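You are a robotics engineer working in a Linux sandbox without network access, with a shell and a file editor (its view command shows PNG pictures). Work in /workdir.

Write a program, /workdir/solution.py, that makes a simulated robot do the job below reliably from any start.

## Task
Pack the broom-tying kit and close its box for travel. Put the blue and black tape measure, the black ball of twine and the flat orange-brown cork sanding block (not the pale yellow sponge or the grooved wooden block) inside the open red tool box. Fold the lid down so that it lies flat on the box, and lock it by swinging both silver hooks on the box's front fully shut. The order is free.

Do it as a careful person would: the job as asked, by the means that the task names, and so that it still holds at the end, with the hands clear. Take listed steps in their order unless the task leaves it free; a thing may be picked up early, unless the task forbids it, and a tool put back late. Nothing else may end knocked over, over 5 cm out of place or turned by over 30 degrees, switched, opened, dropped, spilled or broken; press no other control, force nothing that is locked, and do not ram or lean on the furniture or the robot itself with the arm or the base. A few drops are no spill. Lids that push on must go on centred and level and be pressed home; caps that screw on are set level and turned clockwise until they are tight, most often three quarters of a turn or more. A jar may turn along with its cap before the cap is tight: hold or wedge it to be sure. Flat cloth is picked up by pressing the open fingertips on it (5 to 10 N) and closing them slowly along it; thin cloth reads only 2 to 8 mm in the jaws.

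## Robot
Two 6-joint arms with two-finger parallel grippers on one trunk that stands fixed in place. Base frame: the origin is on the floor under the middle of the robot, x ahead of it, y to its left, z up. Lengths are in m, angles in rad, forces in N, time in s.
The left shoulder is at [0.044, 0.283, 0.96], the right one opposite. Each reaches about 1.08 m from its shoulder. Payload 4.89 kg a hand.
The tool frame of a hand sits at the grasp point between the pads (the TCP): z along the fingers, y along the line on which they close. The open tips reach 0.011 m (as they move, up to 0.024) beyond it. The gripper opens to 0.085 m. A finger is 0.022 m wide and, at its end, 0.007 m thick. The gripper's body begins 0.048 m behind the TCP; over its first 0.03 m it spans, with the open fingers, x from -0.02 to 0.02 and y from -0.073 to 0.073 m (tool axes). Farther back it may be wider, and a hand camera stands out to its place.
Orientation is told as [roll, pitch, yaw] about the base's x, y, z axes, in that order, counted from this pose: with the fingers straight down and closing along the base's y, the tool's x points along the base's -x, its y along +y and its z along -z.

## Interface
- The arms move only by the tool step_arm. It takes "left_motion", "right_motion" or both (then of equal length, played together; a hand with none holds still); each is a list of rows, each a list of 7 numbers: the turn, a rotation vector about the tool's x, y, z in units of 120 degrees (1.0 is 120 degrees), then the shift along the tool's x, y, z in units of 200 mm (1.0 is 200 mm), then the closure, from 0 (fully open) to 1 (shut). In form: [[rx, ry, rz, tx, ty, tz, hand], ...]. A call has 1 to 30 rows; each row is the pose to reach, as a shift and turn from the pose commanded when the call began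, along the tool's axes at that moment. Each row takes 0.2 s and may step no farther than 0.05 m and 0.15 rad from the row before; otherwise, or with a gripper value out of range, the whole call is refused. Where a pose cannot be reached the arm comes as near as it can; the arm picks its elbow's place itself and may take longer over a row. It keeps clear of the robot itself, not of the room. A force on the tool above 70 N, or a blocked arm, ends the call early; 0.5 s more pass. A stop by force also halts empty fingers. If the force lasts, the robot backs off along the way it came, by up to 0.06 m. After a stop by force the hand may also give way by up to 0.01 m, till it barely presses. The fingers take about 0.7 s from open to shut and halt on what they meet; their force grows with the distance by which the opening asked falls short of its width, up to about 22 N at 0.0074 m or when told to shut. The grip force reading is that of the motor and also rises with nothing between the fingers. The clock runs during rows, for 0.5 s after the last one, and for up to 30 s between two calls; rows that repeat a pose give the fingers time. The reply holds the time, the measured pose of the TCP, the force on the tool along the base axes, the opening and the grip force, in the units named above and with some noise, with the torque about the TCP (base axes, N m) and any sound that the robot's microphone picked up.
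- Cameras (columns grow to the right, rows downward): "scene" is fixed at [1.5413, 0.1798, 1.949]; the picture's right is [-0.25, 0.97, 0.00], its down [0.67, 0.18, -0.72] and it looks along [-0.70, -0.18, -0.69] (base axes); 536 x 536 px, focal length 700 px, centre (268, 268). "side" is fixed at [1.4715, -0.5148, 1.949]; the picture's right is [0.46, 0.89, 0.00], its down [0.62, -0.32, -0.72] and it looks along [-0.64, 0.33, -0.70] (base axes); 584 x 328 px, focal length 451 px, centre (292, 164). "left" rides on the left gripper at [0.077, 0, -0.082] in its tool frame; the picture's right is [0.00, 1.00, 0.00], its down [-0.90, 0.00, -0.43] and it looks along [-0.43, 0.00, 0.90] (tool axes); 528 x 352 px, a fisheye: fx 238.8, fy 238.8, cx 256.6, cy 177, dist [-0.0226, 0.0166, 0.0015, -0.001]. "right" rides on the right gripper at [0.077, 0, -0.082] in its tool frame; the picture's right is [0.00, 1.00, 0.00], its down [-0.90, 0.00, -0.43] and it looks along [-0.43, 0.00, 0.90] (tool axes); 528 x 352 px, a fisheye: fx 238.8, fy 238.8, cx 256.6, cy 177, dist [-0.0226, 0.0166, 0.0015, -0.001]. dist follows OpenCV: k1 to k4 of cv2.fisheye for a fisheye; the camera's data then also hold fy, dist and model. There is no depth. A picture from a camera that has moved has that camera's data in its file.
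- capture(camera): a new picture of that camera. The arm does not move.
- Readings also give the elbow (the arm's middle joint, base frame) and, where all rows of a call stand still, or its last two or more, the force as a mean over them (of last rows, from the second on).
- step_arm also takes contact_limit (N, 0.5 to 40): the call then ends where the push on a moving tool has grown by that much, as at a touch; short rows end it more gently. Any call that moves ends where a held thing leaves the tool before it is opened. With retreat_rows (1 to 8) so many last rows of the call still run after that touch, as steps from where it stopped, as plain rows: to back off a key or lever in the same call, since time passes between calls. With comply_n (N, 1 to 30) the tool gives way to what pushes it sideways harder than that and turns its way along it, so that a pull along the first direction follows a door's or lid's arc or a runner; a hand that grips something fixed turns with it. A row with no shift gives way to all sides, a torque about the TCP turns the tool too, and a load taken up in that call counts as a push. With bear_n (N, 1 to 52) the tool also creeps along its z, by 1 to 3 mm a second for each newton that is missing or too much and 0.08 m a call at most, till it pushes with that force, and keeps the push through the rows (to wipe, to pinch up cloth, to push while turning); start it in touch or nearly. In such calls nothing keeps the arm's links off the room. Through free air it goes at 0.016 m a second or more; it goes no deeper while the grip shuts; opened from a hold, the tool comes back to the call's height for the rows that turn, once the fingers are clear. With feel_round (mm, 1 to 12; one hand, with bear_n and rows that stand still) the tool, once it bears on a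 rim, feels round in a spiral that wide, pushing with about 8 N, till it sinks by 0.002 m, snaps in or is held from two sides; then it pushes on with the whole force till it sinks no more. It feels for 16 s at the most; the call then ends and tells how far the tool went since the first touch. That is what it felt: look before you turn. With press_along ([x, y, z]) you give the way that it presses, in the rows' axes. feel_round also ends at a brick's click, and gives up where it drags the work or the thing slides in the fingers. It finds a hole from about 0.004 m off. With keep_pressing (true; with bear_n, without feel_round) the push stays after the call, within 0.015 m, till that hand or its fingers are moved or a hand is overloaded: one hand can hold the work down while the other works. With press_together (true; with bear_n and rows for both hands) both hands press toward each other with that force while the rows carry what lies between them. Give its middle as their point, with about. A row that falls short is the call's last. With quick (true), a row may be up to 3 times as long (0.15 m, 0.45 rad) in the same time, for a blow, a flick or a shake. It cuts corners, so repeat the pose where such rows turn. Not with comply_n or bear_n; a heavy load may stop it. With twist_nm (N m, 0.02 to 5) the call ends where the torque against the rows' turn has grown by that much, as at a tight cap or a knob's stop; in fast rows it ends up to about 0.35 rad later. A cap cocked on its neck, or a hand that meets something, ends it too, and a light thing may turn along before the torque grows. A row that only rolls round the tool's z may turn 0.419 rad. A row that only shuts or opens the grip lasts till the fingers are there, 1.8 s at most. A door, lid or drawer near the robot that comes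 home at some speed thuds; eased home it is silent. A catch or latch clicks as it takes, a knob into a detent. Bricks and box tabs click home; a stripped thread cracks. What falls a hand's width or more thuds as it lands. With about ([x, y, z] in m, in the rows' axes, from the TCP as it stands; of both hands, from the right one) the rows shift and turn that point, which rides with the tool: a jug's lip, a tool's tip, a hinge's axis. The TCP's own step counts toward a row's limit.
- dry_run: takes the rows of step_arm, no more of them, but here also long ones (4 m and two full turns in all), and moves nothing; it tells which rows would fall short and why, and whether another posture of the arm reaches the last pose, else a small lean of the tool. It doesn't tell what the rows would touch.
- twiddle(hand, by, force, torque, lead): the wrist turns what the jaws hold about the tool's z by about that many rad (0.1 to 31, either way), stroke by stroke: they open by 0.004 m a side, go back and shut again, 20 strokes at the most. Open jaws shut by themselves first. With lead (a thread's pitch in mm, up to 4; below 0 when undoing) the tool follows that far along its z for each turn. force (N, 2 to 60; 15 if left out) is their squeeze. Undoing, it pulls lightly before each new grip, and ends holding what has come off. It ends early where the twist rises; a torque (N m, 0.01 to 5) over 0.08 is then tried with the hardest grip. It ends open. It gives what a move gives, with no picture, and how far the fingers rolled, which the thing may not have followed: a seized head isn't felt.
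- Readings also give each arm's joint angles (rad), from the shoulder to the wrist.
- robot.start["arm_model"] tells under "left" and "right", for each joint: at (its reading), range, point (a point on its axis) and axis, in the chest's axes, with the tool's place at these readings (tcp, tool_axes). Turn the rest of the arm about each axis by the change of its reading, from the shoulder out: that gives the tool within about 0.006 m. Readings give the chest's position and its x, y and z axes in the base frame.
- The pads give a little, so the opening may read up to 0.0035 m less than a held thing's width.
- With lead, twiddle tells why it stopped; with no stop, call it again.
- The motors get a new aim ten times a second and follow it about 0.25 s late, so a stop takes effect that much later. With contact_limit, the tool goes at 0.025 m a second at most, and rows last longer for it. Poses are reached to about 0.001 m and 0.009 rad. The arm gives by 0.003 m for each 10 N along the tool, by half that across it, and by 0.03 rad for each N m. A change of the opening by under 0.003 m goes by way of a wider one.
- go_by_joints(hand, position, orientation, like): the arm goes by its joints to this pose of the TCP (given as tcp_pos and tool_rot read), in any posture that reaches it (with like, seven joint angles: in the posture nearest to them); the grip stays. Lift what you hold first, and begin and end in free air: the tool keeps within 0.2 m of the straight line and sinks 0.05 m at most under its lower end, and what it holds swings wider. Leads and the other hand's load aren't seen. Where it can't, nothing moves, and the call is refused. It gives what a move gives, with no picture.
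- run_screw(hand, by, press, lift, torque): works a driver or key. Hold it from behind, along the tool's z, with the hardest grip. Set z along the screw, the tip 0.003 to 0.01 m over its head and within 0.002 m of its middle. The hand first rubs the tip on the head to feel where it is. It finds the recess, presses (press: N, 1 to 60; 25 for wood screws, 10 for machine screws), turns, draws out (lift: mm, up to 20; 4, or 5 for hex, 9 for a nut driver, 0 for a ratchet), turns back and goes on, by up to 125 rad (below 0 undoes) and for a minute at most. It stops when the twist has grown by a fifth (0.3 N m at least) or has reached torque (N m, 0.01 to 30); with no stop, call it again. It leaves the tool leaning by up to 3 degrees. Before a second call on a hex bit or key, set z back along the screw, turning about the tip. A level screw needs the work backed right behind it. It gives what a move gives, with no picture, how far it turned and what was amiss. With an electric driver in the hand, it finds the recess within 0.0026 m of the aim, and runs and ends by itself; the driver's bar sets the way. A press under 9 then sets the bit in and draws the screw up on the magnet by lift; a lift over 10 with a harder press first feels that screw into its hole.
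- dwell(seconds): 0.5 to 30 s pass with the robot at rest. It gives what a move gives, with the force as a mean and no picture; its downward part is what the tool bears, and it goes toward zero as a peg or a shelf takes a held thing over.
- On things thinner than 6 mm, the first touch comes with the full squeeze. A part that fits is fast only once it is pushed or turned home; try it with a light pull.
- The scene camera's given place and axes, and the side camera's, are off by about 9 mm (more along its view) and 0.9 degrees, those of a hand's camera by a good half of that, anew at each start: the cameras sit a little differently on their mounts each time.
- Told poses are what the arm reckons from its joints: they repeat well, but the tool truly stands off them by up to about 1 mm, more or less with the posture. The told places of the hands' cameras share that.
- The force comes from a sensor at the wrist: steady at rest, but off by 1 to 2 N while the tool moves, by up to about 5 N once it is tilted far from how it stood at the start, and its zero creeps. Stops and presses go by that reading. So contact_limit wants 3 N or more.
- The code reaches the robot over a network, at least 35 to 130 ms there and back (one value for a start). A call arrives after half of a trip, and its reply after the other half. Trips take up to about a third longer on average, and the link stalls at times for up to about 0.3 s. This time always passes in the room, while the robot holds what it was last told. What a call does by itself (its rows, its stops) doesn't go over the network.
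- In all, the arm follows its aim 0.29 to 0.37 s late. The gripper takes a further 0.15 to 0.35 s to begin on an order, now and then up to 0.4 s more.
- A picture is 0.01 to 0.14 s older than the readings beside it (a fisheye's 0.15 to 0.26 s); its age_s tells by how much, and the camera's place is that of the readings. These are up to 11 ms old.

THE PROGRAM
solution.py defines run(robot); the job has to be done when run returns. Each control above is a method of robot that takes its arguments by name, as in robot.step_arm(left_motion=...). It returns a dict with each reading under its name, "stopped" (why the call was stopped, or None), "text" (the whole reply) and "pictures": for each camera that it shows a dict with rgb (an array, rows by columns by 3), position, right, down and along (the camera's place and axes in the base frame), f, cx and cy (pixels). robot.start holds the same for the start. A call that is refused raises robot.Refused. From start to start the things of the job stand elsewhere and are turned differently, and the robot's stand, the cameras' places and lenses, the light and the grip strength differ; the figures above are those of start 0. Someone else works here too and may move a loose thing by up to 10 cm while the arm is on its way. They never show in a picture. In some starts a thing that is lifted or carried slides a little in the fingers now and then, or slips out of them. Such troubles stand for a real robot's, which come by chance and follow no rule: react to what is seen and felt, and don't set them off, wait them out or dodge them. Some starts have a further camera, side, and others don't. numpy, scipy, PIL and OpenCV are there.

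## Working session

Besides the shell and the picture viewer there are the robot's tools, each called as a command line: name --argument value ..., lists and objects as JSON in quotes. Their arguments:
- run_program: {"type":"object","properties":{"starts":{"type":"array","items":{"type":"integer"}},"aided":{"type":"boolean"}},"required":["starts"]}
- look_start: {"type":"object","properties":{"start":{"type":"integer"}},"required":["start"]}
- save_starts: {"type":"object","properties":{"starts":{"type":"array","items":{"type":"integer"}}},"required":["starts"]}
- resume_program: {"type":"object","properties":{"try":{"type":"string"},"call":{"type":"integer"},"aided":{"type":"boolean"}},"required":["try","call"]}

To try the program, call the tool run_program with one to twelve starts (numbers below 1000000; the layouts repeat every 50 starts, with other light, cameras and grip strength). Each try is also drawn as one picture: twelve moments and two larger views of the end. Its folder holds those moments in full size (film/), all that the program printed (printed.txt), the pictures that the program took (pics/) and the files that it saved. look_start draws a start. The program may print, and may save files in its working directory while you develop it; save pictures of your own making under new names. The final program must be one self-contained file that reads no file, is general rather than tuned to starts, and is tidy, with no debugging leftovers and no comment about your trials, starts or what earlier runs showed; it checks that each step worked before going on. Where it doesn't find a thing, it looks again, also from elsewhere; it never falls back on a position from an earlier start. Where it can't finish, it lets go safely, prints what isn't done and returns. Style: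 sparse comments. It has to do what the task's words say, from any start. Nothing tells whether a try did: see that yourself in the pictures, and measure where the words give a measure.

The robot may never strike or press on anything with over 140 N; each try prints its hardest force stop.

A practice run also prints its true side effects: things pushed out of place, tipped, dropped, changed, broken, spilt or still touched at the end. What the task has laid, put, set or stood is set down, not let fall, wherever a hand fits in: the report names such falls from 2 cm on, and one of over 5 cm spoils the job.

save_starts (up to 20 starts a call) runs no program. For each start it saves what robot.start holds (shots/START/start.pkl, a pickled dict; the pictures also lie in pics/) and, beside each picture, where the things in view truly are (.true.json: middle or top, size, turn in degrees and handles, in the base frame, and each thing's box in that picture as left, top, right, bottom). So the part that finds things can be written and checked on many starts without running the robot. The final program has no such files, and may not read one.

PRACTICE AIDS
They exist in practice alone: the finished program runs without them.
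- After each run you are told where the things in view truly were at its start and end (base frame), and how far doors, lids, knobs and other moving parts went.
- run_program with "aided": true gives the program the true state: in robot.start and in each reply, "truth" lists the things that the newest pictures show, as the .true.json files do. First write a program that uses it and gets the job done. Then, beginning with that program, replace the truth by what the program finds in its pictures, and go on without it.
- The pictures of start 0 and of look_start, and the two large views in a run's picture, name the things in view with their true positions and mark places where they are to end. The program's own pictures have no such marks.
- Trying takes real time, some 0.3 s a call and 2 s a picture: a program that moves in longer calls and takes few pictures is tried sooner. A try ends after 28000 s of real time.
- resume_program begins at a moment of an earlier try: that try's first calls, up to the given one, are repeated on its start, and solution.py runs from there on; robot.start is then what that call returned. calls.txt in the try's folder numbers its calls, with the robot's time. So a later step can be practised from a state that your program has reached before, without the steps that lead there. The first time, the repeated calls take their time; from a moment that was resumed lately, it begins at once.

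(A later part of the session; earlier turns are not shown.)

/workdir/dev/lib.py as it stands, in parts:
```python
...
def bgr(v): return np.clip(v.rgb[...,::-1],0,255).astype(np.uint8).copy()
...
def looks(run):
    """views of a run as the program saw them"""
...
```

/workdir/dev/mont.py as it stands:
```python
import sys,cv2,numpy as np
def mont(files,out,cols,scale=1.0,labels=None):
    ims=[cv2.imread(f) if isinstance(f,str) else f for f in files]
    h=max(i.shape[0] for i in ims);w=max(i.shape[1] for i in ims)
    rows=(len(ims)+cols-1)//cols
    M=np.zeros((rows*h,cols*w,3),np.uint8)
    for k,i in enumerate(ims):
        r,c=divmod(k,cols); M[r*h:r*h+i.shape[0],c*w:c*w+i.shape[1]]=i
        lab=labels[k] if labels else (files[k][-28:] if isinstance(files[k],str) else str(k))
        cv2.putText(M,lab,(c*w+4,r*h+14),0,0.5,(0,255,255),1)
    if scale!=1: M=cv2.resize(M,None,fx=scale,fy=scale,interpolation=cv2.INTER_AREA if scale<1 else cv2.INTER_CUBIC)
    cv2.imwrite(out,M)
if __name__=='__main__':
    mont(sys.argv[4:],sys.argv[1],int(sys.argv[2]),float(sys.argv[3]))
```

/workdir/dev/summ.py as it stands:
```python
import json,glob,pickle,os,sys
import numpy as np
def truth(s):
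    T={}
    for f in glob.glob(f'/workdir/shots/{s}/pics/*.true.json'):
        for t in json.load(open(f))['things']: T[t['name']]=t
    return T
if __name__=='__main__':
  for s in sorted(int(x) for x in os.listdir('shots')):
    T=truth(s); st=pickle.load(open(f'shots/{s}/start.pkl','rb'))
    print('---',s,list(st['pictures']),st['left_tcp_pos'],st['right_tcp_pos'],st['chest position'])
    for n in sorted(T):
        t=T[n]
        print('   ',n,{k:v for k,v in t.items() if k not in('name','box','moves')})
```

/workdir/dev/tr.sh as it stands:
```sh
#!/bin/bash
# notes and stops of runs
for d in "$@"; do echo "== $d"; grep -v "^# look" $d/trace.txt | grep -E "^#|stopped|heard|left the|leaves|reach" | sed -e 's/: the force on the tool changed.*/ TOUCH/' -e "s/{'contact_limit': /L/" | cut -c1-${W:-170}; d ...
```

run_program --starts '[33,34,35,37,38,39,1,9,11,23]'

```text
start 33: the program ran to its end; ended at 508 s after 169 calls; force stops 0; side effects: none; picture: runs/019_start33/film.png
truly, at the start (base frame, m): tape measure middle [0.479, -0.187, 0.893], turned -23.0 degrees; tool box middle [0.652, 0.15, 0.922], turned -90.0 degrees; ball of twine middle [0.607, -0.519, 0.895], turned -4.0 degrees; sanding block middle [0.473, 0.037, 0.875], turned -40.0 degrees; tool box lid middle [0.814, 0.15, 1.07], turned to 105.0 degrees (shut 0.0, open 105.0); left tool box latch middle [0.542, 0.242, 0.955], turned to 60.0 degrees (shut 0.0, open 60.0); right tool box latch middle [0.542, 0.002, 0.955], turned to 60.0 degrees (shut 0.0, open 60.0); drill chuck middle [0.728, -0.281, 1.058], turned to 0.0 degrees (shut 0.0, open 360.0)
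truly, at the end (base frame, m): tape measure middle [0.652, 0.131, 0.897], turned 90.0 degrees; tool box middle [0.652, 0.15, 0.922], turned -90.0 degrees; ball of twine middle [0.653, 0.027, 0.899], turned 60.0 degrees; sanding block middle [0.653, 0.249, 0.879], turned 90.0 degrees; tool box lid middle [0.649, 0.15, 1.017], turned to -0.0 degrees (shut 0.0, open 105.0); left tool box latch middle [0.542, 0.265, 0.974], turned to 0.0 degrees (shut 0.0, open 60.0); right tool box latch middle [0.542, 0.025, 0.974], turned to 0.0 degrees (shut 0.0, open 60.0); drill direction switch middle [0.709, -0.379, 1.024], slid to 0.005 (shut -0.005, open 0.005); cordless drill middle [0.714, -0.379, 0.998], turned 82.0 degrees
truly, parts that move: tool box lid turns from 0 (shut) to 105 (open) degrees: 105 at the start, -0 to 105 on the way, -0 at the end; left tool box latch turns from 0 (shut) to 60 (open) degrees: 60 at the start, -0 to 60 on the way, 0 at the end; right tool box latch turns from 0 (shut) to 60 (open) degrees: 60 at the start, -0 to 60 on the way, 0 at the end; drill chuck turns from 0 (shut) to 360 (open) degrees: 0 at the start, 0 to 0 on the way, 0 at the end; drill direction switch slides from -5 (shut) to 5 (open) mm: 5 at the start, 5 to 5 on the way, 5 at the end; drill trigger slides from 0 (shut) to 8 (open) mm: -0 at the start, -0 to -0 on the way, -0 at the end; drill battery release latch turns from 0 (shut) to 14 (open) degrees: -0 at the start, -0 to -0 on the way, -0 at the end; broom head bristles turns from 0 (shut) to 28 (open) degrees: 0.1 at the start, 0.1 to 0.1 on the way, 0.1 at the end
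Setback: the ball of twine slipped out of the fingers
Done: packed, closed and locked.

start 34: the program ran to its end; ended at 365 s after 122 calls; force stops 0; side effects: none; picture: runs/019_start34/film.png
truly, at the start (base frame, m): tape measure middle [0.755, -0.272, 0.893], turned -42.0 degrees; tool box middle [0.752, 0.1, 0.922], turned -90.0 degrees; ball of twine middle [0.616, -0.383, 0.895], turned 57.0 degrees; sanding block middle [0.578, 0.036, 0.875], turned 60.0 degrees; tool box lid middle [0.914, 0.1, 1.07], turned to 105.0 degrees (shut 0.0, open 105.0); left tool box latch middle [0.642, 0.192, 0.955], turned to 60.0 degrees (shut 0.0, open 60.0); right tool box latch middle [0.642, -0.048, 0.955], turned to 60.0 degrees (shut 0.0, open 60.0)
truly, at the end (base frame, m): tape measure middle [0.751, 0.081, 0.897], turned 90.0 degrees; tool box middle [0.752, 0.1, 0.922], turned -90.0 degrees; ball of twine middle [0.749, -0.019, 0.899], turned -93.0 degrees; sanding block middle [0.751, 0.199, 0.879], turned 90.0 degrees; tool box lid middle [0.749, 0.1, 1.017], turned to -0.0 degrees (shut 0.0, open 105.0); left tool box latch middle [0.642, 0.215, 0.974], turned to 0.0 degrees (shut 0.0, open 60.0); right tool box latch middle [0.642, -0.025, 0.974], turned to 0.0 degrees (shut 0.0, open 60.0)
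truly, parts that move: tool box lid turns from 0 (shut) to 105 (open) degrees: 105 at the start, -0 to 105 on the way, -0 at the end; left tool box latch turns from 0 (shut) to 60 (open) degrees: 60 at the start, -0 to 60 on the way, 0 at the end; right tool box latch turns from 0 (shut) to 60 (open) degrees: 60 at the start, -0 to 60 on the way, 0 at the end; drill direction switch slides from -5 (shut) to 5 (open) mm: 5 at the start, 5 to 5 on the way, 5 at the end; drill trigger slides from 0 (shut) to 8 (open) mm: -0 at the start, -0 to -0 on the way, -0 at the end; drill chuck turns from 0 (shut) to 360 (open) degrees: 0 at the start, 0 to 0 on the way, 0 at the end; drill battery release latch turns from 0 (shut) to 14 (open) degrees: -0 at the start, -0 to -0 on the way, -0 at the end; broom head bristles turns from 0 (shut) to 28 (open) degrees: 0.1 at the start, 0.1 to 0.1 on the way, 0.1 at the end
Done: packed, closed and locked.

start 35: the program ran to its end; ended at 385 s after 125 calls; force stops 0; side effects: none; picture: runs/019_start35/film.png
truly, at the start (base frame, m): tape measure middle [0.701, -0.105, 0.893], turned -172.0 degrees; tool box middle [0.652, 0.15, 0.922], turned -90.0 degrees; ball of twine middle [0.594, -0.217, 0.895], turned 3.0 degrees; sanding block middle [0.452, -0.088, 0.875], turned 28.0 degrees; tool box lid middle [0.814, 0.15, 1.07], turned to 105.0 degrees (shut 0.0, open 105.0); left tool box latch middle [0.542, 0.242, 0.955], turned to 60.0 degrees (shut 0.0, open 60.0); right tool box latch middle [0.542, 0.002, 0.955], turned to 60.0 degrees (shut 0.0, open 60.0); drill chuck middle [0.727, -0.281, 1.058], turned to 0.0 degrees (shut 0.0, open 360.0)
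truly, at the end (base frame, m): tape measure middle [0.683, 0.253, 0.897], turned 91.0 degrees; tool box middle [0.652, 0.15, 0.922], turned -90.0 degrees; ball of twine middle [0.649, 0.014, 0.899], turned -147.0 degrees; sanding block middle [0.651, 0.134, 0.879], turned 90.0 degrees; tool box lid middle [0.649, 0.15, 1.017], turned to -0.0 degrees (shut 0.0, open 105.0); left tool box latch middle [0.542, 0.265, 0.974], turned to 0.0 degrees (shut 0.0, open 60.0); right tool box latch middle [0.542, 0.025, 0.974], turned to 0.0 degrees (shut 0.0, open 60.0); drill direction switch middle [0.709, -0.379, 1.024], slid to 0.005 (shut -0.005, open 0.005); cordless drill middle [0.714, -0.38, 0.998], turned 82.0 degrees
truly, parts that move: tool box lid turns from 0 (shut) to 105 (open) degrees: 105 at the start, -0 to 105 on the way, -0 at the end; left tool box latch turns from 0 (shut) to 60 (open) degrees: 60 at the start, -0 to 60 on the way, 0 at the end; right tool box latch turns from 0 (shut) to 60 (open) degrees: 60 at the start, -0 to 60 on the way, 0 at the end; drill chuck turns from 0 (shut) to 360 (open) degrees: 0 at the start, 0 to 0 on the way, 0 at the end; drill direction switch slides from -5 (shut) to 5 (open) mm: 5 at the start, 5 to 5 on the way, 5 at the end; drill trigger slides from 0 (shut) to 8 (open) mm: -0 at the start, -0 to -0 on the way, -0 at the end; drill battery release latch turns from 0 (shut) to 14 (open) degrees: -0 at the start, -0 to -0 on the way, -0 at the end; broom head bristles turns from 0 (shut) to 28 (open) degrees: 0.1 at the start, 0.1 to 0.1 on the way, 0.1 at the end
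Done: packed, closed and locked.

start 37: the program ran to its end; ended at 398 s after 127 calls; force stops 0; side effects: none; picture: runs/019_start37/film.png
truly, at the start (base frame, m): tape measure middle [0.819, -0.136, 0.893], turned 162.0 degrees; tool box middle [0.702, 0.15, 0.922], turned -90.0 degrees; ball of twine middle [0.514, -0.19, 0.895], turned 165.0 degrees; sanding block middle [0.519, 0.046, 0.875], turned -42.0 degrees; tool box lid middle [0.864, 0.15, 1.07], turned to 105.0 degrees (shut 0.0, open 105.0); left tool box latch middle [0.592, 0.242, 0.955], turned to 60.0 degrees (shut 0.0, open 60.0); right tool box latch middle [0.592, 0.002, 0.955], turned to 60.0 degrees (shut 0.0, open 60.0)
truly, at the end (base frame, m): tape measure middle [0.701, 0.272, 0.897], turned -90.0 degrees; tool box middle [0.702, 0.15, 0.922], turned -90.0 degrees; ball of twine middle [0.701, 0.03, 0.899], turned -1.0 degrees; sanding block middle [0.701, 0.151, 0.879], turned 90.0 degrees; tool box lid middle [0.7, 0.15, 1.017], turned to -0.0 degrees (shut 0.0, open 105.0); left tool box latch middle [0.592, 0.265, 0.974], turned to 0.0 degrees (shut 0.0, open 60.0); right tool box latch middle [0.592, 0.025, 0.974], turned to 0.0 degrees (shut 0.0, open 60.0)
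truly, parts that move: tool box lid turns from 0 (shut) to 105 (open) degrees: 105 at the start, -0 to 105 on the way, -0 at the end; left tool box latch turns from 0 (shut) to 60 (open) degrees: 60 at the start, -0 to 60 on the way, 0 at the end; right tool box latch turns from 0 (shut) to 60 (open) degrees: 60 at the start, -0 to 60 on the way, 0 at the end; drill direction switch slides from -5 (shut) to 5 (open) mm: 5 at the start, 5 to 5 on the way, 5 at the end; drill trigger slides from 0 (shut) to 8 (open) mm: -0 at the start, -0 to -0 on the way, -0 at the end; drill chuck turns from 0 (shut) to 360 (open) degrees: 0 at the start, 0 to 0 on the way, 0 at the end; drill battery release latch turns from 0 (shut) to 14 (open) degrees: -0 at the start, -0 to -0 on the way, -0 at the end; broom head bristles turns from 0 (shut) to 28 (open) degrees: 0.1 at the start, 0.1 to 0.1 on the way, 0.1 at the end
Done: packed, closed and locked.

start 38: the program ran to its end; ended at 621 s after 206 calls; force stops 0; side effects: none; picture: runs/019_start38/film.png
truly, at the start (base frame, m): tape measure middle [0.53, -0.008, 0.893], turned 118.0 degrees; tool box middle [0.744, 0.202, 0.922], turned -92.0 degrees; ball of twine middle [0.482, -0.438, 0.895], turned -93.0 degrees; sanding block middle [0.506, -0.171, 0.875], turned -116.0 degrees; tool box lid middle [0.906, 0.196, 1.07], turned to 105.0 degrees (shut 0.0, open 105.0); left tool box latch middle [0.638, 0.298, 0.955], turned to 60.0 degrees (shut 0.0, open 60.0); right tool box latch middle [0.629, 0.058, 0.955], turned to 60.0 degrees (shut 0.0, open 60.0)
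truly, at the end (base frame, m): tape measure middle [0.748, 0.329, 0.897], turned -92.0 degrees; tool box middle [0.744, 0.202, 0.922], turned -92.0 degrees; ball of twine middle [0.777, 0.067, 0.901], turned -168.0 degrees; sanding block middle [0.742, 0.183, 0.879], turned -92.0 degrees; tool box lid middle [0.742, 0.202, 1.017], turned to -0.0 degrees (shut 0.0, open 105.0); left tool box latch middle [0.639, 0.321, 0.974], turned to 0.0 degrees (shut 0.0, open 60.0); right tool box latch middle [0.63, 0.081, 0.974], turned to 0.0 degrees (shut 0.0, open 60.0)
truly, parts that move: tool box lid turns from 0 (shut) to 105 (open) degrees: 105 at the start, -0 to 105 on the way, -0 at the end; left tool box latch turns from 0 (shut) to 60 (open) degrees: 60 at the start, -0 to 60 on the way, 0 at the end; right tool box latch turns from 0 (shut) to 60 (open) degrees: 60 at the start, -0 to 60 on the way, 0 at the end; drill direction switch slides from -5 (shut) to 5 (open) mm: 5 at the start, 5 to 5 on the way, 5 at the end; drill trigger slides from 0 (shut) to 8 (open) mm: -0 at the start, -0 to -0 on the way, -0 at the end; drill chuck turns from 0 (shut) to 360 (open) degrees: 0 at the start, 0 to 0 on the way, 0 at the end; drill battery release latch turns from 0 (shut) to 14 (open) degrees: -0 at the start, -0 to -0 on the way, -0 at the end; broom head bristles turns from 0 (shut) to 28 (open) degrees: 0.1 at the start, 0.1 to 0.1 on the way, 0.1 at the end
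Setback: the ball of twine is not where it was
Setback: the ball of twine slipped out of the fingers
Done: packed, closed and locked.

start 39: the program ran to its end; ended at 367 s after 119 calls; force stops 0; side effects: none; picture: runs/019_start39/film.png
truly, at the start (base frame, m): tape measure middle [0.725, -0.185, 0.893], turned 17.0 degrees; tool box middle [0.752, 0.15, 0.922], turned -90.0 degrees; ball of twine middle [0.607, -0.323, 0.895], turned -37.0 degrees; sanding block middle [0.546, -0.021, 0.875], turned 21.0 degrees; tool box lid middle [0.914, 0.15, 1.07], turned to 105.0 degrees (shut 0.0, open 105.0); left tool box latch middle [0.642, 0.242, 0.955], turned to 60.0 degrees (shut 0.0, open 60.0); right tool box latch middle [0.642, 0.002, 0.955], turned to 60.0 degrees (shut 0.0, open 60.0)
truly, at the end (base frame, m): tape measure middle [0.749, 0.083, 0.897], turned 90.0 degrees; tool box middle [0.752, 0.15, 0.922], turned -90.0 degrees; ball of twine middle [0.764, 0.01, 0.899], turned -8.0 degrees; sanding block middle [0.749, 0.212, 0.879], turned 90.0 degrees; tool box lid middle [0.749, 0.15, 1.017], turned to -0.0 degrees (shut 0.0, open 105.0); left tool box latch middle [0.642, 0.265, 0.974], turned to 0.0 degrees (shut 0.0, open 60.0); right tool box latch middle [0.642, 0.025, 0.974], turned to 0.0 degrees (shut 0.0, open 60.0)
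truly, parts that move: tool box lid turns from 0 (shut) to 105 (open) degrees: 105 at the start, -0 to 105 on the way, -0 at the end; left tool box latch turns from 0 (shut) to 60 (open) degrees: 60 at the start, -0 to 60 on the way, 0 at the end; right tool box latch turns from 0 (shut) to 60 (open) degrees: 60 at the start, -0 to 60 on the way, 0 at the end; drill direction switch slides from -5 (shut) to 5 (open) mm: 5 at the start, 5 to 5 on the way, 5 at the end; drill chuck turns from 0 (shut) to 360 (open) degrees: 0 at the start, 0 to 0 on the way, 0 at the end; drill trigger slides from 0 (shut) to 8 (open) mm: -0 at the start, -0 to -0 on the way, -0 at the end; drill battery release latch turns from 0 (shut) to 14 (open) degrees: -0 at the start, -0 to -0 on the way, -0 at the end; broom head bristles turns from 0 (shut) to 28 (open) degrees: 0.1 at the start, 0.1 to 0.1 on the way, 0.1 at the end
Done: packed, closed and locked.

start 1: the program ran to its end; ended at 376 s after 125 calls; force stops 0; side effects: none; picture: runs/019_start1/film.png
truly, at the start (base frame, m): tape measure middle [0.643, -0.341, 0.893], turned -44.0 degrees; tool box middle [0.752, 0.15, 0.922], turned -90.0 degrees; ball of twine middle [0.57, -0.19, 0.895], turned 77.0 degrees; sanding block middle [0.543, -0.015, 0.875], turned 130.0 degrees; tool box lid middle [0.914, 0.15, 1.07], turned to 105.0 degrees (shut 0.0, open 105.0); left tool box latch middle [0.642, 0.242, 0.955], turned to 60.0 degrees (shut 0.0, open 60.0); right tool box latch middle [0.642, 0.002, 0.955], turned to 60.0 degrees (shut 0.0, open 60.0)
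truly, at the end (base frame, m): tape measure middle [0.75, 0.128, 0.897], turned 90.0 degrees; tool box middle [0.752, 0.15, 0.922], turned -90.0 degrees; ball of twine middle [0.749, 0.029, 0.899], turned 70.0 degrees; sanding block middle [0.749, 0.248, 0.879], turned -89.0 degrees; tool box lid middle [0.749, 0.15, 1.017], turned to -0.0 degrees (shut 0.0, open 105.0); left tool box latch middle [0.642, 0.265, 0.974], turned to 0.0 degrees (shut 0.0, open 60.0); right tool box latch middle [0.642, 0.025, 0.974], turned to 0.0 degrees (shut 0.0, open 60.0)
truly, parts that move: tool box lid turns from 0 (shut) to 105 (open) degrees: 105 at the start, -0 to 105 on the way, -0 at the end; left tool box latch turns from 0 (shut) to 60 (open) degrees: 60 at the start, 0 to 60 on the way, 0 at the end; right tool box latch turns from 0 (shut) to 60 (open) degrees: 60 at the start, -0 to 60 on the way, 0 at the end; drill direction switch slides from -5 (shut) to 5 (open) mm: 5 at the start, 5 to 5 on the way, 5 at the end; drill trigger slides from 0 (shut) to 8 (open) mm: -0 at the start, -0 to -0 on the way, -0 at the end; drill chuck turns from 0 (shut) to 360 (open) degrees: 0 at the start, 0 to 0 on the way, 0 at the end; drill battery release latch turns from 0 (shut) to 14 (open) degrees: -0 at the start, -0 to -0 on the way, -0 at the end
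Done: packed, closed and locked.

start 9: the program ran to its end; ended at 481 s after 162 calls; force stops 0; side effects: none; picture: runs/019_start9/film.png
truly, at the start (base frame, m): tape measure middle [0.483, 0.023, 0.893], turned -150.0 degrees; tool box middle [0.652, 0.2, 0.922], turned -90.0 degrees; ball of twine middle [0.527, -0.383, 0.895], turned -51.0 degrees; sanding block middle [0.491, -0.241, 0.875], turned -9.0 degrees; tool box lid middle [0.814, 0.2, 1.07], turned to 105.0 degrees (shut 0.0, open 105.0); left tool box latch middle [0.542, 0.292, 0.955], turned to 60.0 degrees (shut 0.0, open 60.0); right tool box latch middle [0.542, 0.052, 0.955], turned to 60.0 degrees (shut 0.0, open 60.0); drill chuck middle [0.727, -0.231, 1.058], turned to 0.0 degrees (shut 0.0, open 360.0)
truly, at the end (base frame, m): tape measure middle [0.652, 0.321, 0.897], turned -90.0 degrees; tool box middle [0.652, 0.2, 0.922], turned -90.0 degrees; ball of twine middle [0.654, 0.06, 0.899], turned 162.0 degrees; sanding block middle [0.652, 0.183, 0.879], turned 90.0 degrees; tool box lid middle [0.649, 0.2, 1.017], turned to -0.0 degrees (shut 0.0, open 105.0); left tool box latch middle [0.542, 0.315, 0.974], turned to 0.0 degrees (shut 0.0, open 60.0); right tool box latch middle [0.542, 0.075, 0.974], turned to 0.0 degrees (shut 0.0, open 60.0)
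truly, parts that move: tool box lid turns from 0 (shut) to 105 (open) degrees: 105 at the start, -0 to 105 on the way, -0 at the end; left tool box latch turns from 0 (shut) to 60 (open) degrees: 60 at the start, -0 to 60 on the way, 0 at the end; right tool box latch turns from 0 (shut) to 60 (open) degrees: 60 at the start, -0 to 60 on the way, 0 at the end; drill chuck turns from 0 (shut) to 360 (open) degrees: 0 at the start, 0 to 0 on the way, 0 at the end; drill direction switch slides from -5 (shut) to 5 (open) mm: 5 at the start, 5 to 5 on the way, 5 at the end; drill trigger slides from 0 (shut) to 8 (open) mm: -0 at the start, -0 to -0 on the way, -0 at the end; drill battery release latch turns from 0 (shut) to 14 (open) degrees: -0 at the start, -0 to -0 on the way, -0 at the end; broom head bristles turns from 0 (shut) to 28 (open) degrees: 0.1 at the start, 0.1 to 0.1 on the way, 0.1 at the end
Setback: the ball of twine is not where it was
Done: packed, closed and locked.

start 11: the program ran to its end; ended at 498 s after 169 calls; force stops 0; side effects: none; picture: runs/019_start11/film.png
truly, at the start (base frame, m): tape measure middle [0.617, -0.178, 0.893], turned 136.0 degrees; tool box middle [0.652, 0.15, 0.922], turned -90.0 degrees; ball of twine middle [0.517, -0.51, 0.895], turned -98.0 degrees; sanding block middle [0.516, -0.29, 0.875], turned 169.0 degrees; tool box lid middle [0.814, 0.15, 1.07], turned to 105.0 degrees (shut 0.0, open 105.0); left tool box latch middle [0.542, 0.242, 0.955], turned to 60.0 degrees (shut 0.0, open 60.0); right tool box latch middle [0.542, 0.002, 0.955], turned to 60.0 degrees (shut 0.0, open 60.0)
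truly, at the end (base frame, m): tape measure middle [0.652, 0.25, 0.897], turned -90.0 degrees; tool box middle [0.652, 0.15, 0.922], turned -90.0 degrees; ball of twine middle [0.649, 0.007, 0.899], turned 130.0 degrees; sanding block middle [0.652, 0.13, 0.879], turned -90.0 degrees; tool box lid middle [0.649, 0.15, 1.017], turned to -0.0 degrees (shut 0.0, open 105.0); left tool box latch middle [0.542, 0.265, 0.974], turned to 0.0 degrees (shut 0.0, open 60.0); right tool box latch middle [0.542, 0.025, 0.974], turned to 0.0 degrees (shut 0.0, open 60.0); drill direction switch middle [0.709, -0.379, 1.024], slid to 0.005 (shut -0.005, open 0.005); cordless drill middle [0.714, -0.379, 0.998], turned 82.0 degrees
truly, parts that move: tool box lid turns from 0 (shut) to 105 (open) degrees: 105 at the start, -0 to 105 on the way, -0 at the end; left tool box latch turns from 0 (shut) to 60 (open) degrees: 60 at the start, -0 to 60 on the way, 0 at the end; right tool box latch turns from 0 (shut) to 60 (open) degrees: 60 at the start, -0 to 60 on the way, 0 at the end; drill direction switch slides from -5 (shut) to 5 (open) mm: 5 at the start, 5 to 5 on the way, 5 at the end; drill trigger slides from 0 (shut) to 8 (open) mm: -0 at the start, -0 to -0 on the way, -0 at the end; drill chuck turns from 0 (shut) to 360 (open) degrees: 0 at the start, 0 to 0 on the way, 0 at the end; drill battery release latch turns from 0 (shut) to 14 (open) degrees: -0 at the start, -0 to -0 on the way, -0 at the end; broom head bristles turns from 0 (shut) to 28 (open) degrees: 0.1 at the start, 0.1 to 0.1 on the way, 0.1 at the end
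Setback: the sanding block slipped out of the fingers
Done: packed, closed and locked.

start 23: the program ran to its end; ended at 361 s after 120 calls; force stops 0; side effects: none; picture: runs/019_start23/film.png
truly, at the start (base frame, m): tape measure middle [0.853, -0.162, 0.893], turned 17.0 degrees; tool box middle [0.752, 0.1, 0.922], turned -90.0 degrees; ball of twine middle [0.678, -0.431, 0.895], turned 94.0 degrees; sanding block middle [0.551, -0.06, 0.875], turned 93.0 degrees; tool box lid middle [0.914, 0.1, 1.07], turned to 105.0 degrees (shut 0.0, open 105.0); left tool box latch middle [0.642, 0.192, 0.955], turned to 60.0 degrees (shut 0.0, open 60.0); right tool box latch middle [0.642, -0.048, 0.955], turned to 60.0 degrees (shut 0.0, open 60.0)
truly, at the end (base frame, m): tape measure middle [0.751, 0.22, 0.897], turned 90.0 degrees; tool box middle [0.752, 0.1, 0.922], turned -90.0 degrees; ball of twine middle [0.751, -0.018, 0.899], turned 138.0 degrees; sanding block middle [0.75, 0.101, 0.879], turned -90.0 degrees; tool box lid middle [0.749, 0.1, 1.017], turned to -0.0 degrees (shut 0.0, open 105.0); left tool box latch middle [0.642, 0.215, 0.974], turned to 0.0 degrees (shut 0.0, open 60.0); right tool box latch middle [0.642, -0.025, 0.974], turned to 0.0 degrees (shut 0.0, open 60.0)
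truly, parts that move: tool box lid turns from 0 (shut) to 105 (open) degrees: 105 at the start, -0 to 105 on the way, -0 at the end; left tool box latch turns from 0 (shut) to 60 (open) degrees: 60 at the start, -0 to 60 on the way, 0 at the end; right tool box latch turns from 0 (shut) to 60 (open) degrees: 60 at the start, -0 to 60 on the way, 0 at the end; drill chuck turns from 0 (shut) to 360 (open) degrees: 0 at the start, 0 to 0 on the way, 0 at the end; drill trigger slides from 0 (shut) to 8 (open) mm: -0 at the start, -0 to -0 on the way, -0 at the end; drill direction switch slides from -5 (shut) to 5 (open) mm: 5 at the start, 5 to 5 on the way, 5 at the end; drill battery release latch turns from 0 (shut) to 14 (open) degrees: -0 at the start, -0 to -0 on the way, -0 at the end; broom head bristles turns from 0 (shut) to 28 (open) degrees: 0.1 at the start, 0.1 to 0.1 on the way, 0.1 at the end
Done: packed, closed and locked.
```

```bash
cd /workdir; W=150 dev/tr.sh runs/019_start39 | grep -v "^# carry" | head -32;  for s in 33 38 11; do W=200 dev/tr.sh runs/019_start$s | grep -v "^# carry" | grep -B2 -A8 "left the"; done
```

```text
== runs/019_start39
# calibrated 0.8616 1269
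# box (0.7491,0.1512,-0.1) 0.3251 1.833
# drill (0.8143,-0.3812,80.9) [np.float64(0.4671683492539804)]
# found sand/f0 (0.5457,-0.0217,21.3) s=0.75 | next sand/f0 (0.8077,0.5795,93.4) s=0.23
# found tape/f0 (0.7252,-0.1848,17.6) s=0.75 | next tape/f0 (0.7571,0.7061,62.3) s=0.00
# found ball/f0 (0.6060,-0.3224,0.0) s=0.72 | next ball/f0 (0.8215,-0.5188,0.0) s=0.21
# plan sanding block right 0 0.062 0.085 -30 0.05582
# check sand/f0 (0.5467,-0.0199,21.2) s=0.69 0.002021
# joint sand/f0 (0.5459,-0.0211,21.1) s=0.76 0.0007965
# check sand/f0 (0.5491,-0.0192,20.8) s=0.71 0.004159
# box check (0.7507,0.1522,0.1) 0.2229 1.833
    118.7 r [0.749, 0.2109, 0.8982] [0.0, -0.518, 1.572] F [0.5, -1.1, 0.5] w 0.062 22.6 L3.5} stopped in row 14 (right hand) TOUCH
    120.7 r [0.7491, 0.2111, 0.896] [0.002, -0.525, 1.571] F [0.4, -0.2, 1.7] w 0.062 22.6 L6} stopped in row 7 (right hand) TOUCH
# set down [-0.0, -0.0001, 0.0039]
# placed sand/f0 (0.7491,0.2112,89.9) s=0.00 sand/f0 (0.7495,0.2138,89.9) s=0.71
# plan tape measure right 0 0.032 0.056 -7 0.0627
# check tape/f0 (0.7252,-0.1843,17.9) s=0.70 0.0004965
# joint tape/f0 (0.7251,-0.1845,17.6) s=0.76 0.0002461
# check tape/f0 (0.7248,-0.1841,17.4) s=0.66 0.0007681
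# box check (0.7509,0.1505,0.5) 0.2545 1.833
    155.4 r [0.749, 0.0911, 0.9407] [-0.003, -0.121, 1.569] F [0.8, -0.4, -2.1] w 0.0319 23.0 L5} stopped in row 24 (right hand) TOUCH
    156.8 r [0.7491, 0.091, 0.9407] [-0.003, -0.123, 1.569] F [0.6, 0.3, -2.0] w 0.0319 22.8 L6} stopped in row 4 (right hand) TOUCH
# set down [0.0001, -0.0002, 0.0371]
# placed tape/f0 (0.7490,0.0912,89.9) s=0.00 tape/f0 (0.7490,0.0931,91.5) s=0.45
# plan ball of twine right 0 0.07519 0.085 -7 0.1017
# check ball/f0 (0.6063,-0.3247,0.0) s=0.67 0.002312
# joint ball/f0 (0.6066,-0.3233,0.0) s=0.72 0.0011
# check ball/f0 (0.6049,-0.3243,0.0) s=0.56 0.002258
# box check (0.7487,0.1520,1.5) 0.2083 1.833
    208.4 r [0.764, 0.0114, 0.8951] [-0.005, -0.125, 1.571] F [0.7, 0.1, 0.7] w 0.0719 19.9 L3.5} stopped in row 23 (right hand) TOUCH
# set down [0.0001, 0.0002, -0.0045]
# joint ball/f0 (0.6055,-0.5181,0.0) s=0.71 0.0005531
# check ball/f0 (0.6026,-0.5220,0.0) s=0.44 0.005336
    201.3 r [0.5442, -0.1366, 0.9562] [-0.002, -0.003, -1.517] F [0.4, -0.1, -0.6] w 0.0624 0.2  stopped in row 21 (right hand): the held thing left the tool; the commanded pose is now the measured on
# SETBACK Setback: the ball of twine slipped out of the fingers
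# box (0.6519,0.1495,-0.2) 0.2953 1.833
# drill (0.7136,-0.3793,82.6) [np.float64(0.4694592035733736)]
# box check (0.6525,0.1486,-0.1) 0.3249 1.833
# found sand/f0 (0.6560,0.2479,89.8) s=0.71 | next sand/f0 (0.7123,0.5816,92.9) s=0.36
# found tape/f0 (0.6554,0.1315,93.9) s=0.59 | next
# found ball/f0 (0.5329,-0.1674,0.0) s=0.67 | next ball/f0 (0.5321,0.2882,0.0) s=0.26
# plan ball of twine right 0 0.0755 0.085 0 0.0619
# joint ball/f0 (0.5168,-0.4749,0.0) s=0.69 0.0004592
# check ball/f0 (0.5158,-0.4759,0.0) s=0.48 0.001906
    322.3 r [0.6482, -0.2766, 0.929] [-0.002, -0.124, -0.487] F [-1.7, -1.3, -0.1] w 0.0627 0.0  stopped in row 12 (right hand): the held thing left the tool; the commanded pose is now the measured on
# SETBACK Setback: the ball of twine slipped out of the fingers
# box (0.7429,0.2022,-2.3) 0.3411 1.833
# drill (0.7648,-0.4295,81.8) [np.float64(0.4445406092710784)]
# box check (0.7439,0.2019,-2.3) 0.3488 1.833
# found sand/f0 (0.7429,0.1830,88.8) s=0.69 | next sand/f2 (0.7323,0.2023,3.3) s=0.31
# found tape/f0 (0.7523,0.3324,89.3) s=0.55 | next
# found ball/f0 (0.5803,-0.3307,0.0) s=0.74 | next ball/f1 (0.9050,-0.4252,149.5) s=0.30
# plan ball of twine right 0 0.07519 0.085 -7 0.08379
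# joint sand/f0 (0.5156,-0.2889,-11.1) s=0.76 0.0002663
# check sand/f0 (0.5171,-0.2898,-11.7) s=0.64 0.001951
    153.2 r [0.6323, -0.0862, 1.0345] [0.0, 0.0, -0.187] F [0.2, -1.0, -0.3] w 0.0492 0.1  stopped in row 13 (right hand): the held thing left the tool; the commanded pose is now the measured one stop
# SETBACK Setback: the sanding block slipped out of the fingers
# box (0.6516,0.1505,-0.2) 0.3003 1.833
# drill (0.7157,-0.3794,81.2) [np.float64(0.464583087178716)]
# box check (0.6522,0.1492,-0.0) 0.3357 1.833
# found sand/f0 (0.6021,-0.1547,168.4) s=0.77 | next sand/f2 (0.5793,-0.1563,97.2) s=0.29
# found tape/f0 (0.6559,0.2503,87.2) s=0.54 | next
# found ball/f0 (0.5160,-0.5094,0.0) s=0.59 | next ball/f0 (0.7079,-0.8267,0.0) s=0.21
# plan sanding block right 0 0.062 0.085 0 0.02922
```

```bash
cd /workdir; grep -n -A14 "^# check tape/f0 (0.7248" runs/019_start39/trace.txt | cut -c1-260; cd dev; cat > t24.py <<'EOF'
from lib import *
run=sys.argv[1]
V=looks(run)
idx=list(map(int,sys.argv[2:]))
ims=[bgr(V[k]) for k in idx]
cv2.imwrite('/workdir/view/a.png',np.vstack([np.hstack(ims[i:i+2]) for i in range(0,len(ims),2)]))
EOF
python t24.py 019_start39 15 16 17 18
```

```text
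66:# check tape/f0 (0.7248,-0.1841,17.4) s=0.66 0.0007681
67-    144.5 r [0.725, -0.1849, 0.9] [0.005, -0.119, 0.304] F [0.3, 0.1, 0.9] w 0.0319 22.9   
68-    149.6 r [0.7477, 0.0918, 1.0528] [-0.003, -0.121, 1.571] F [1.2, 0.1, -2.4] w 0.0319 22.8   
69-# look 16 right
70-# box check (0.7509,0.1505,0.5) 0.2545 1.833
71-    155.4 r [0.749, 0.0911, 0.9407] [-0.003, -0.121, 1.569] F [0.8, -0.4, -2.1] w 0.0319 23.0 {'contact_limit': 5} stopped in row 24 (right hand): the force on the tool changed by as much as was asked; the commanded pose now lies on the row's line, as far a
72-    156.8 r [0.7491, 0.091, 0.9407] [-0.003, -0.123, 1.569] F [0.6, 0.3, -2.0] w 0.0319 22.8 {'contact_limit': 6} stopped in row 4 (right hand): the force on the tool changed by as much as was asked; the commanded pose now lies on the row's line, as far alo
73-# set down [0.0001, -0.0002, 0.0371]
74-    158.7 r [0.7491, 0.091, 0.9407] [-0.003, -0.121, 1.569] F [0.5, -0.1, 0.4] w 0.0487 0.2   
75-    161.5 r [0.7489, 0.0912, 1.0536] [0.003, -0.121, 1.569] F [1.2, 0.2, -0.4] w 0.0484 0.0   
76-# look 17 right
77-# placed tape/f0 (0.7490,0.0912,89.9) s=0.00 tape/f0 (0.7490,0.0931,91.5) s=0.45
78-# plan ball of twine right 0 0.07519 0.085 -7 0.1017
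79-    174.2 r [0.7489, 0.0911, 1.0534] [0.003, -0.121, 1.569] F [0.7, 0.0, 0.8] w 0.0853 0.0   
80-    179.9 r [0.7118, -0.19, 1.0456] [-0.009, -0.119, 1.264] F [0.7, 0.5, -0.7] w 0.0853 0.0   
```

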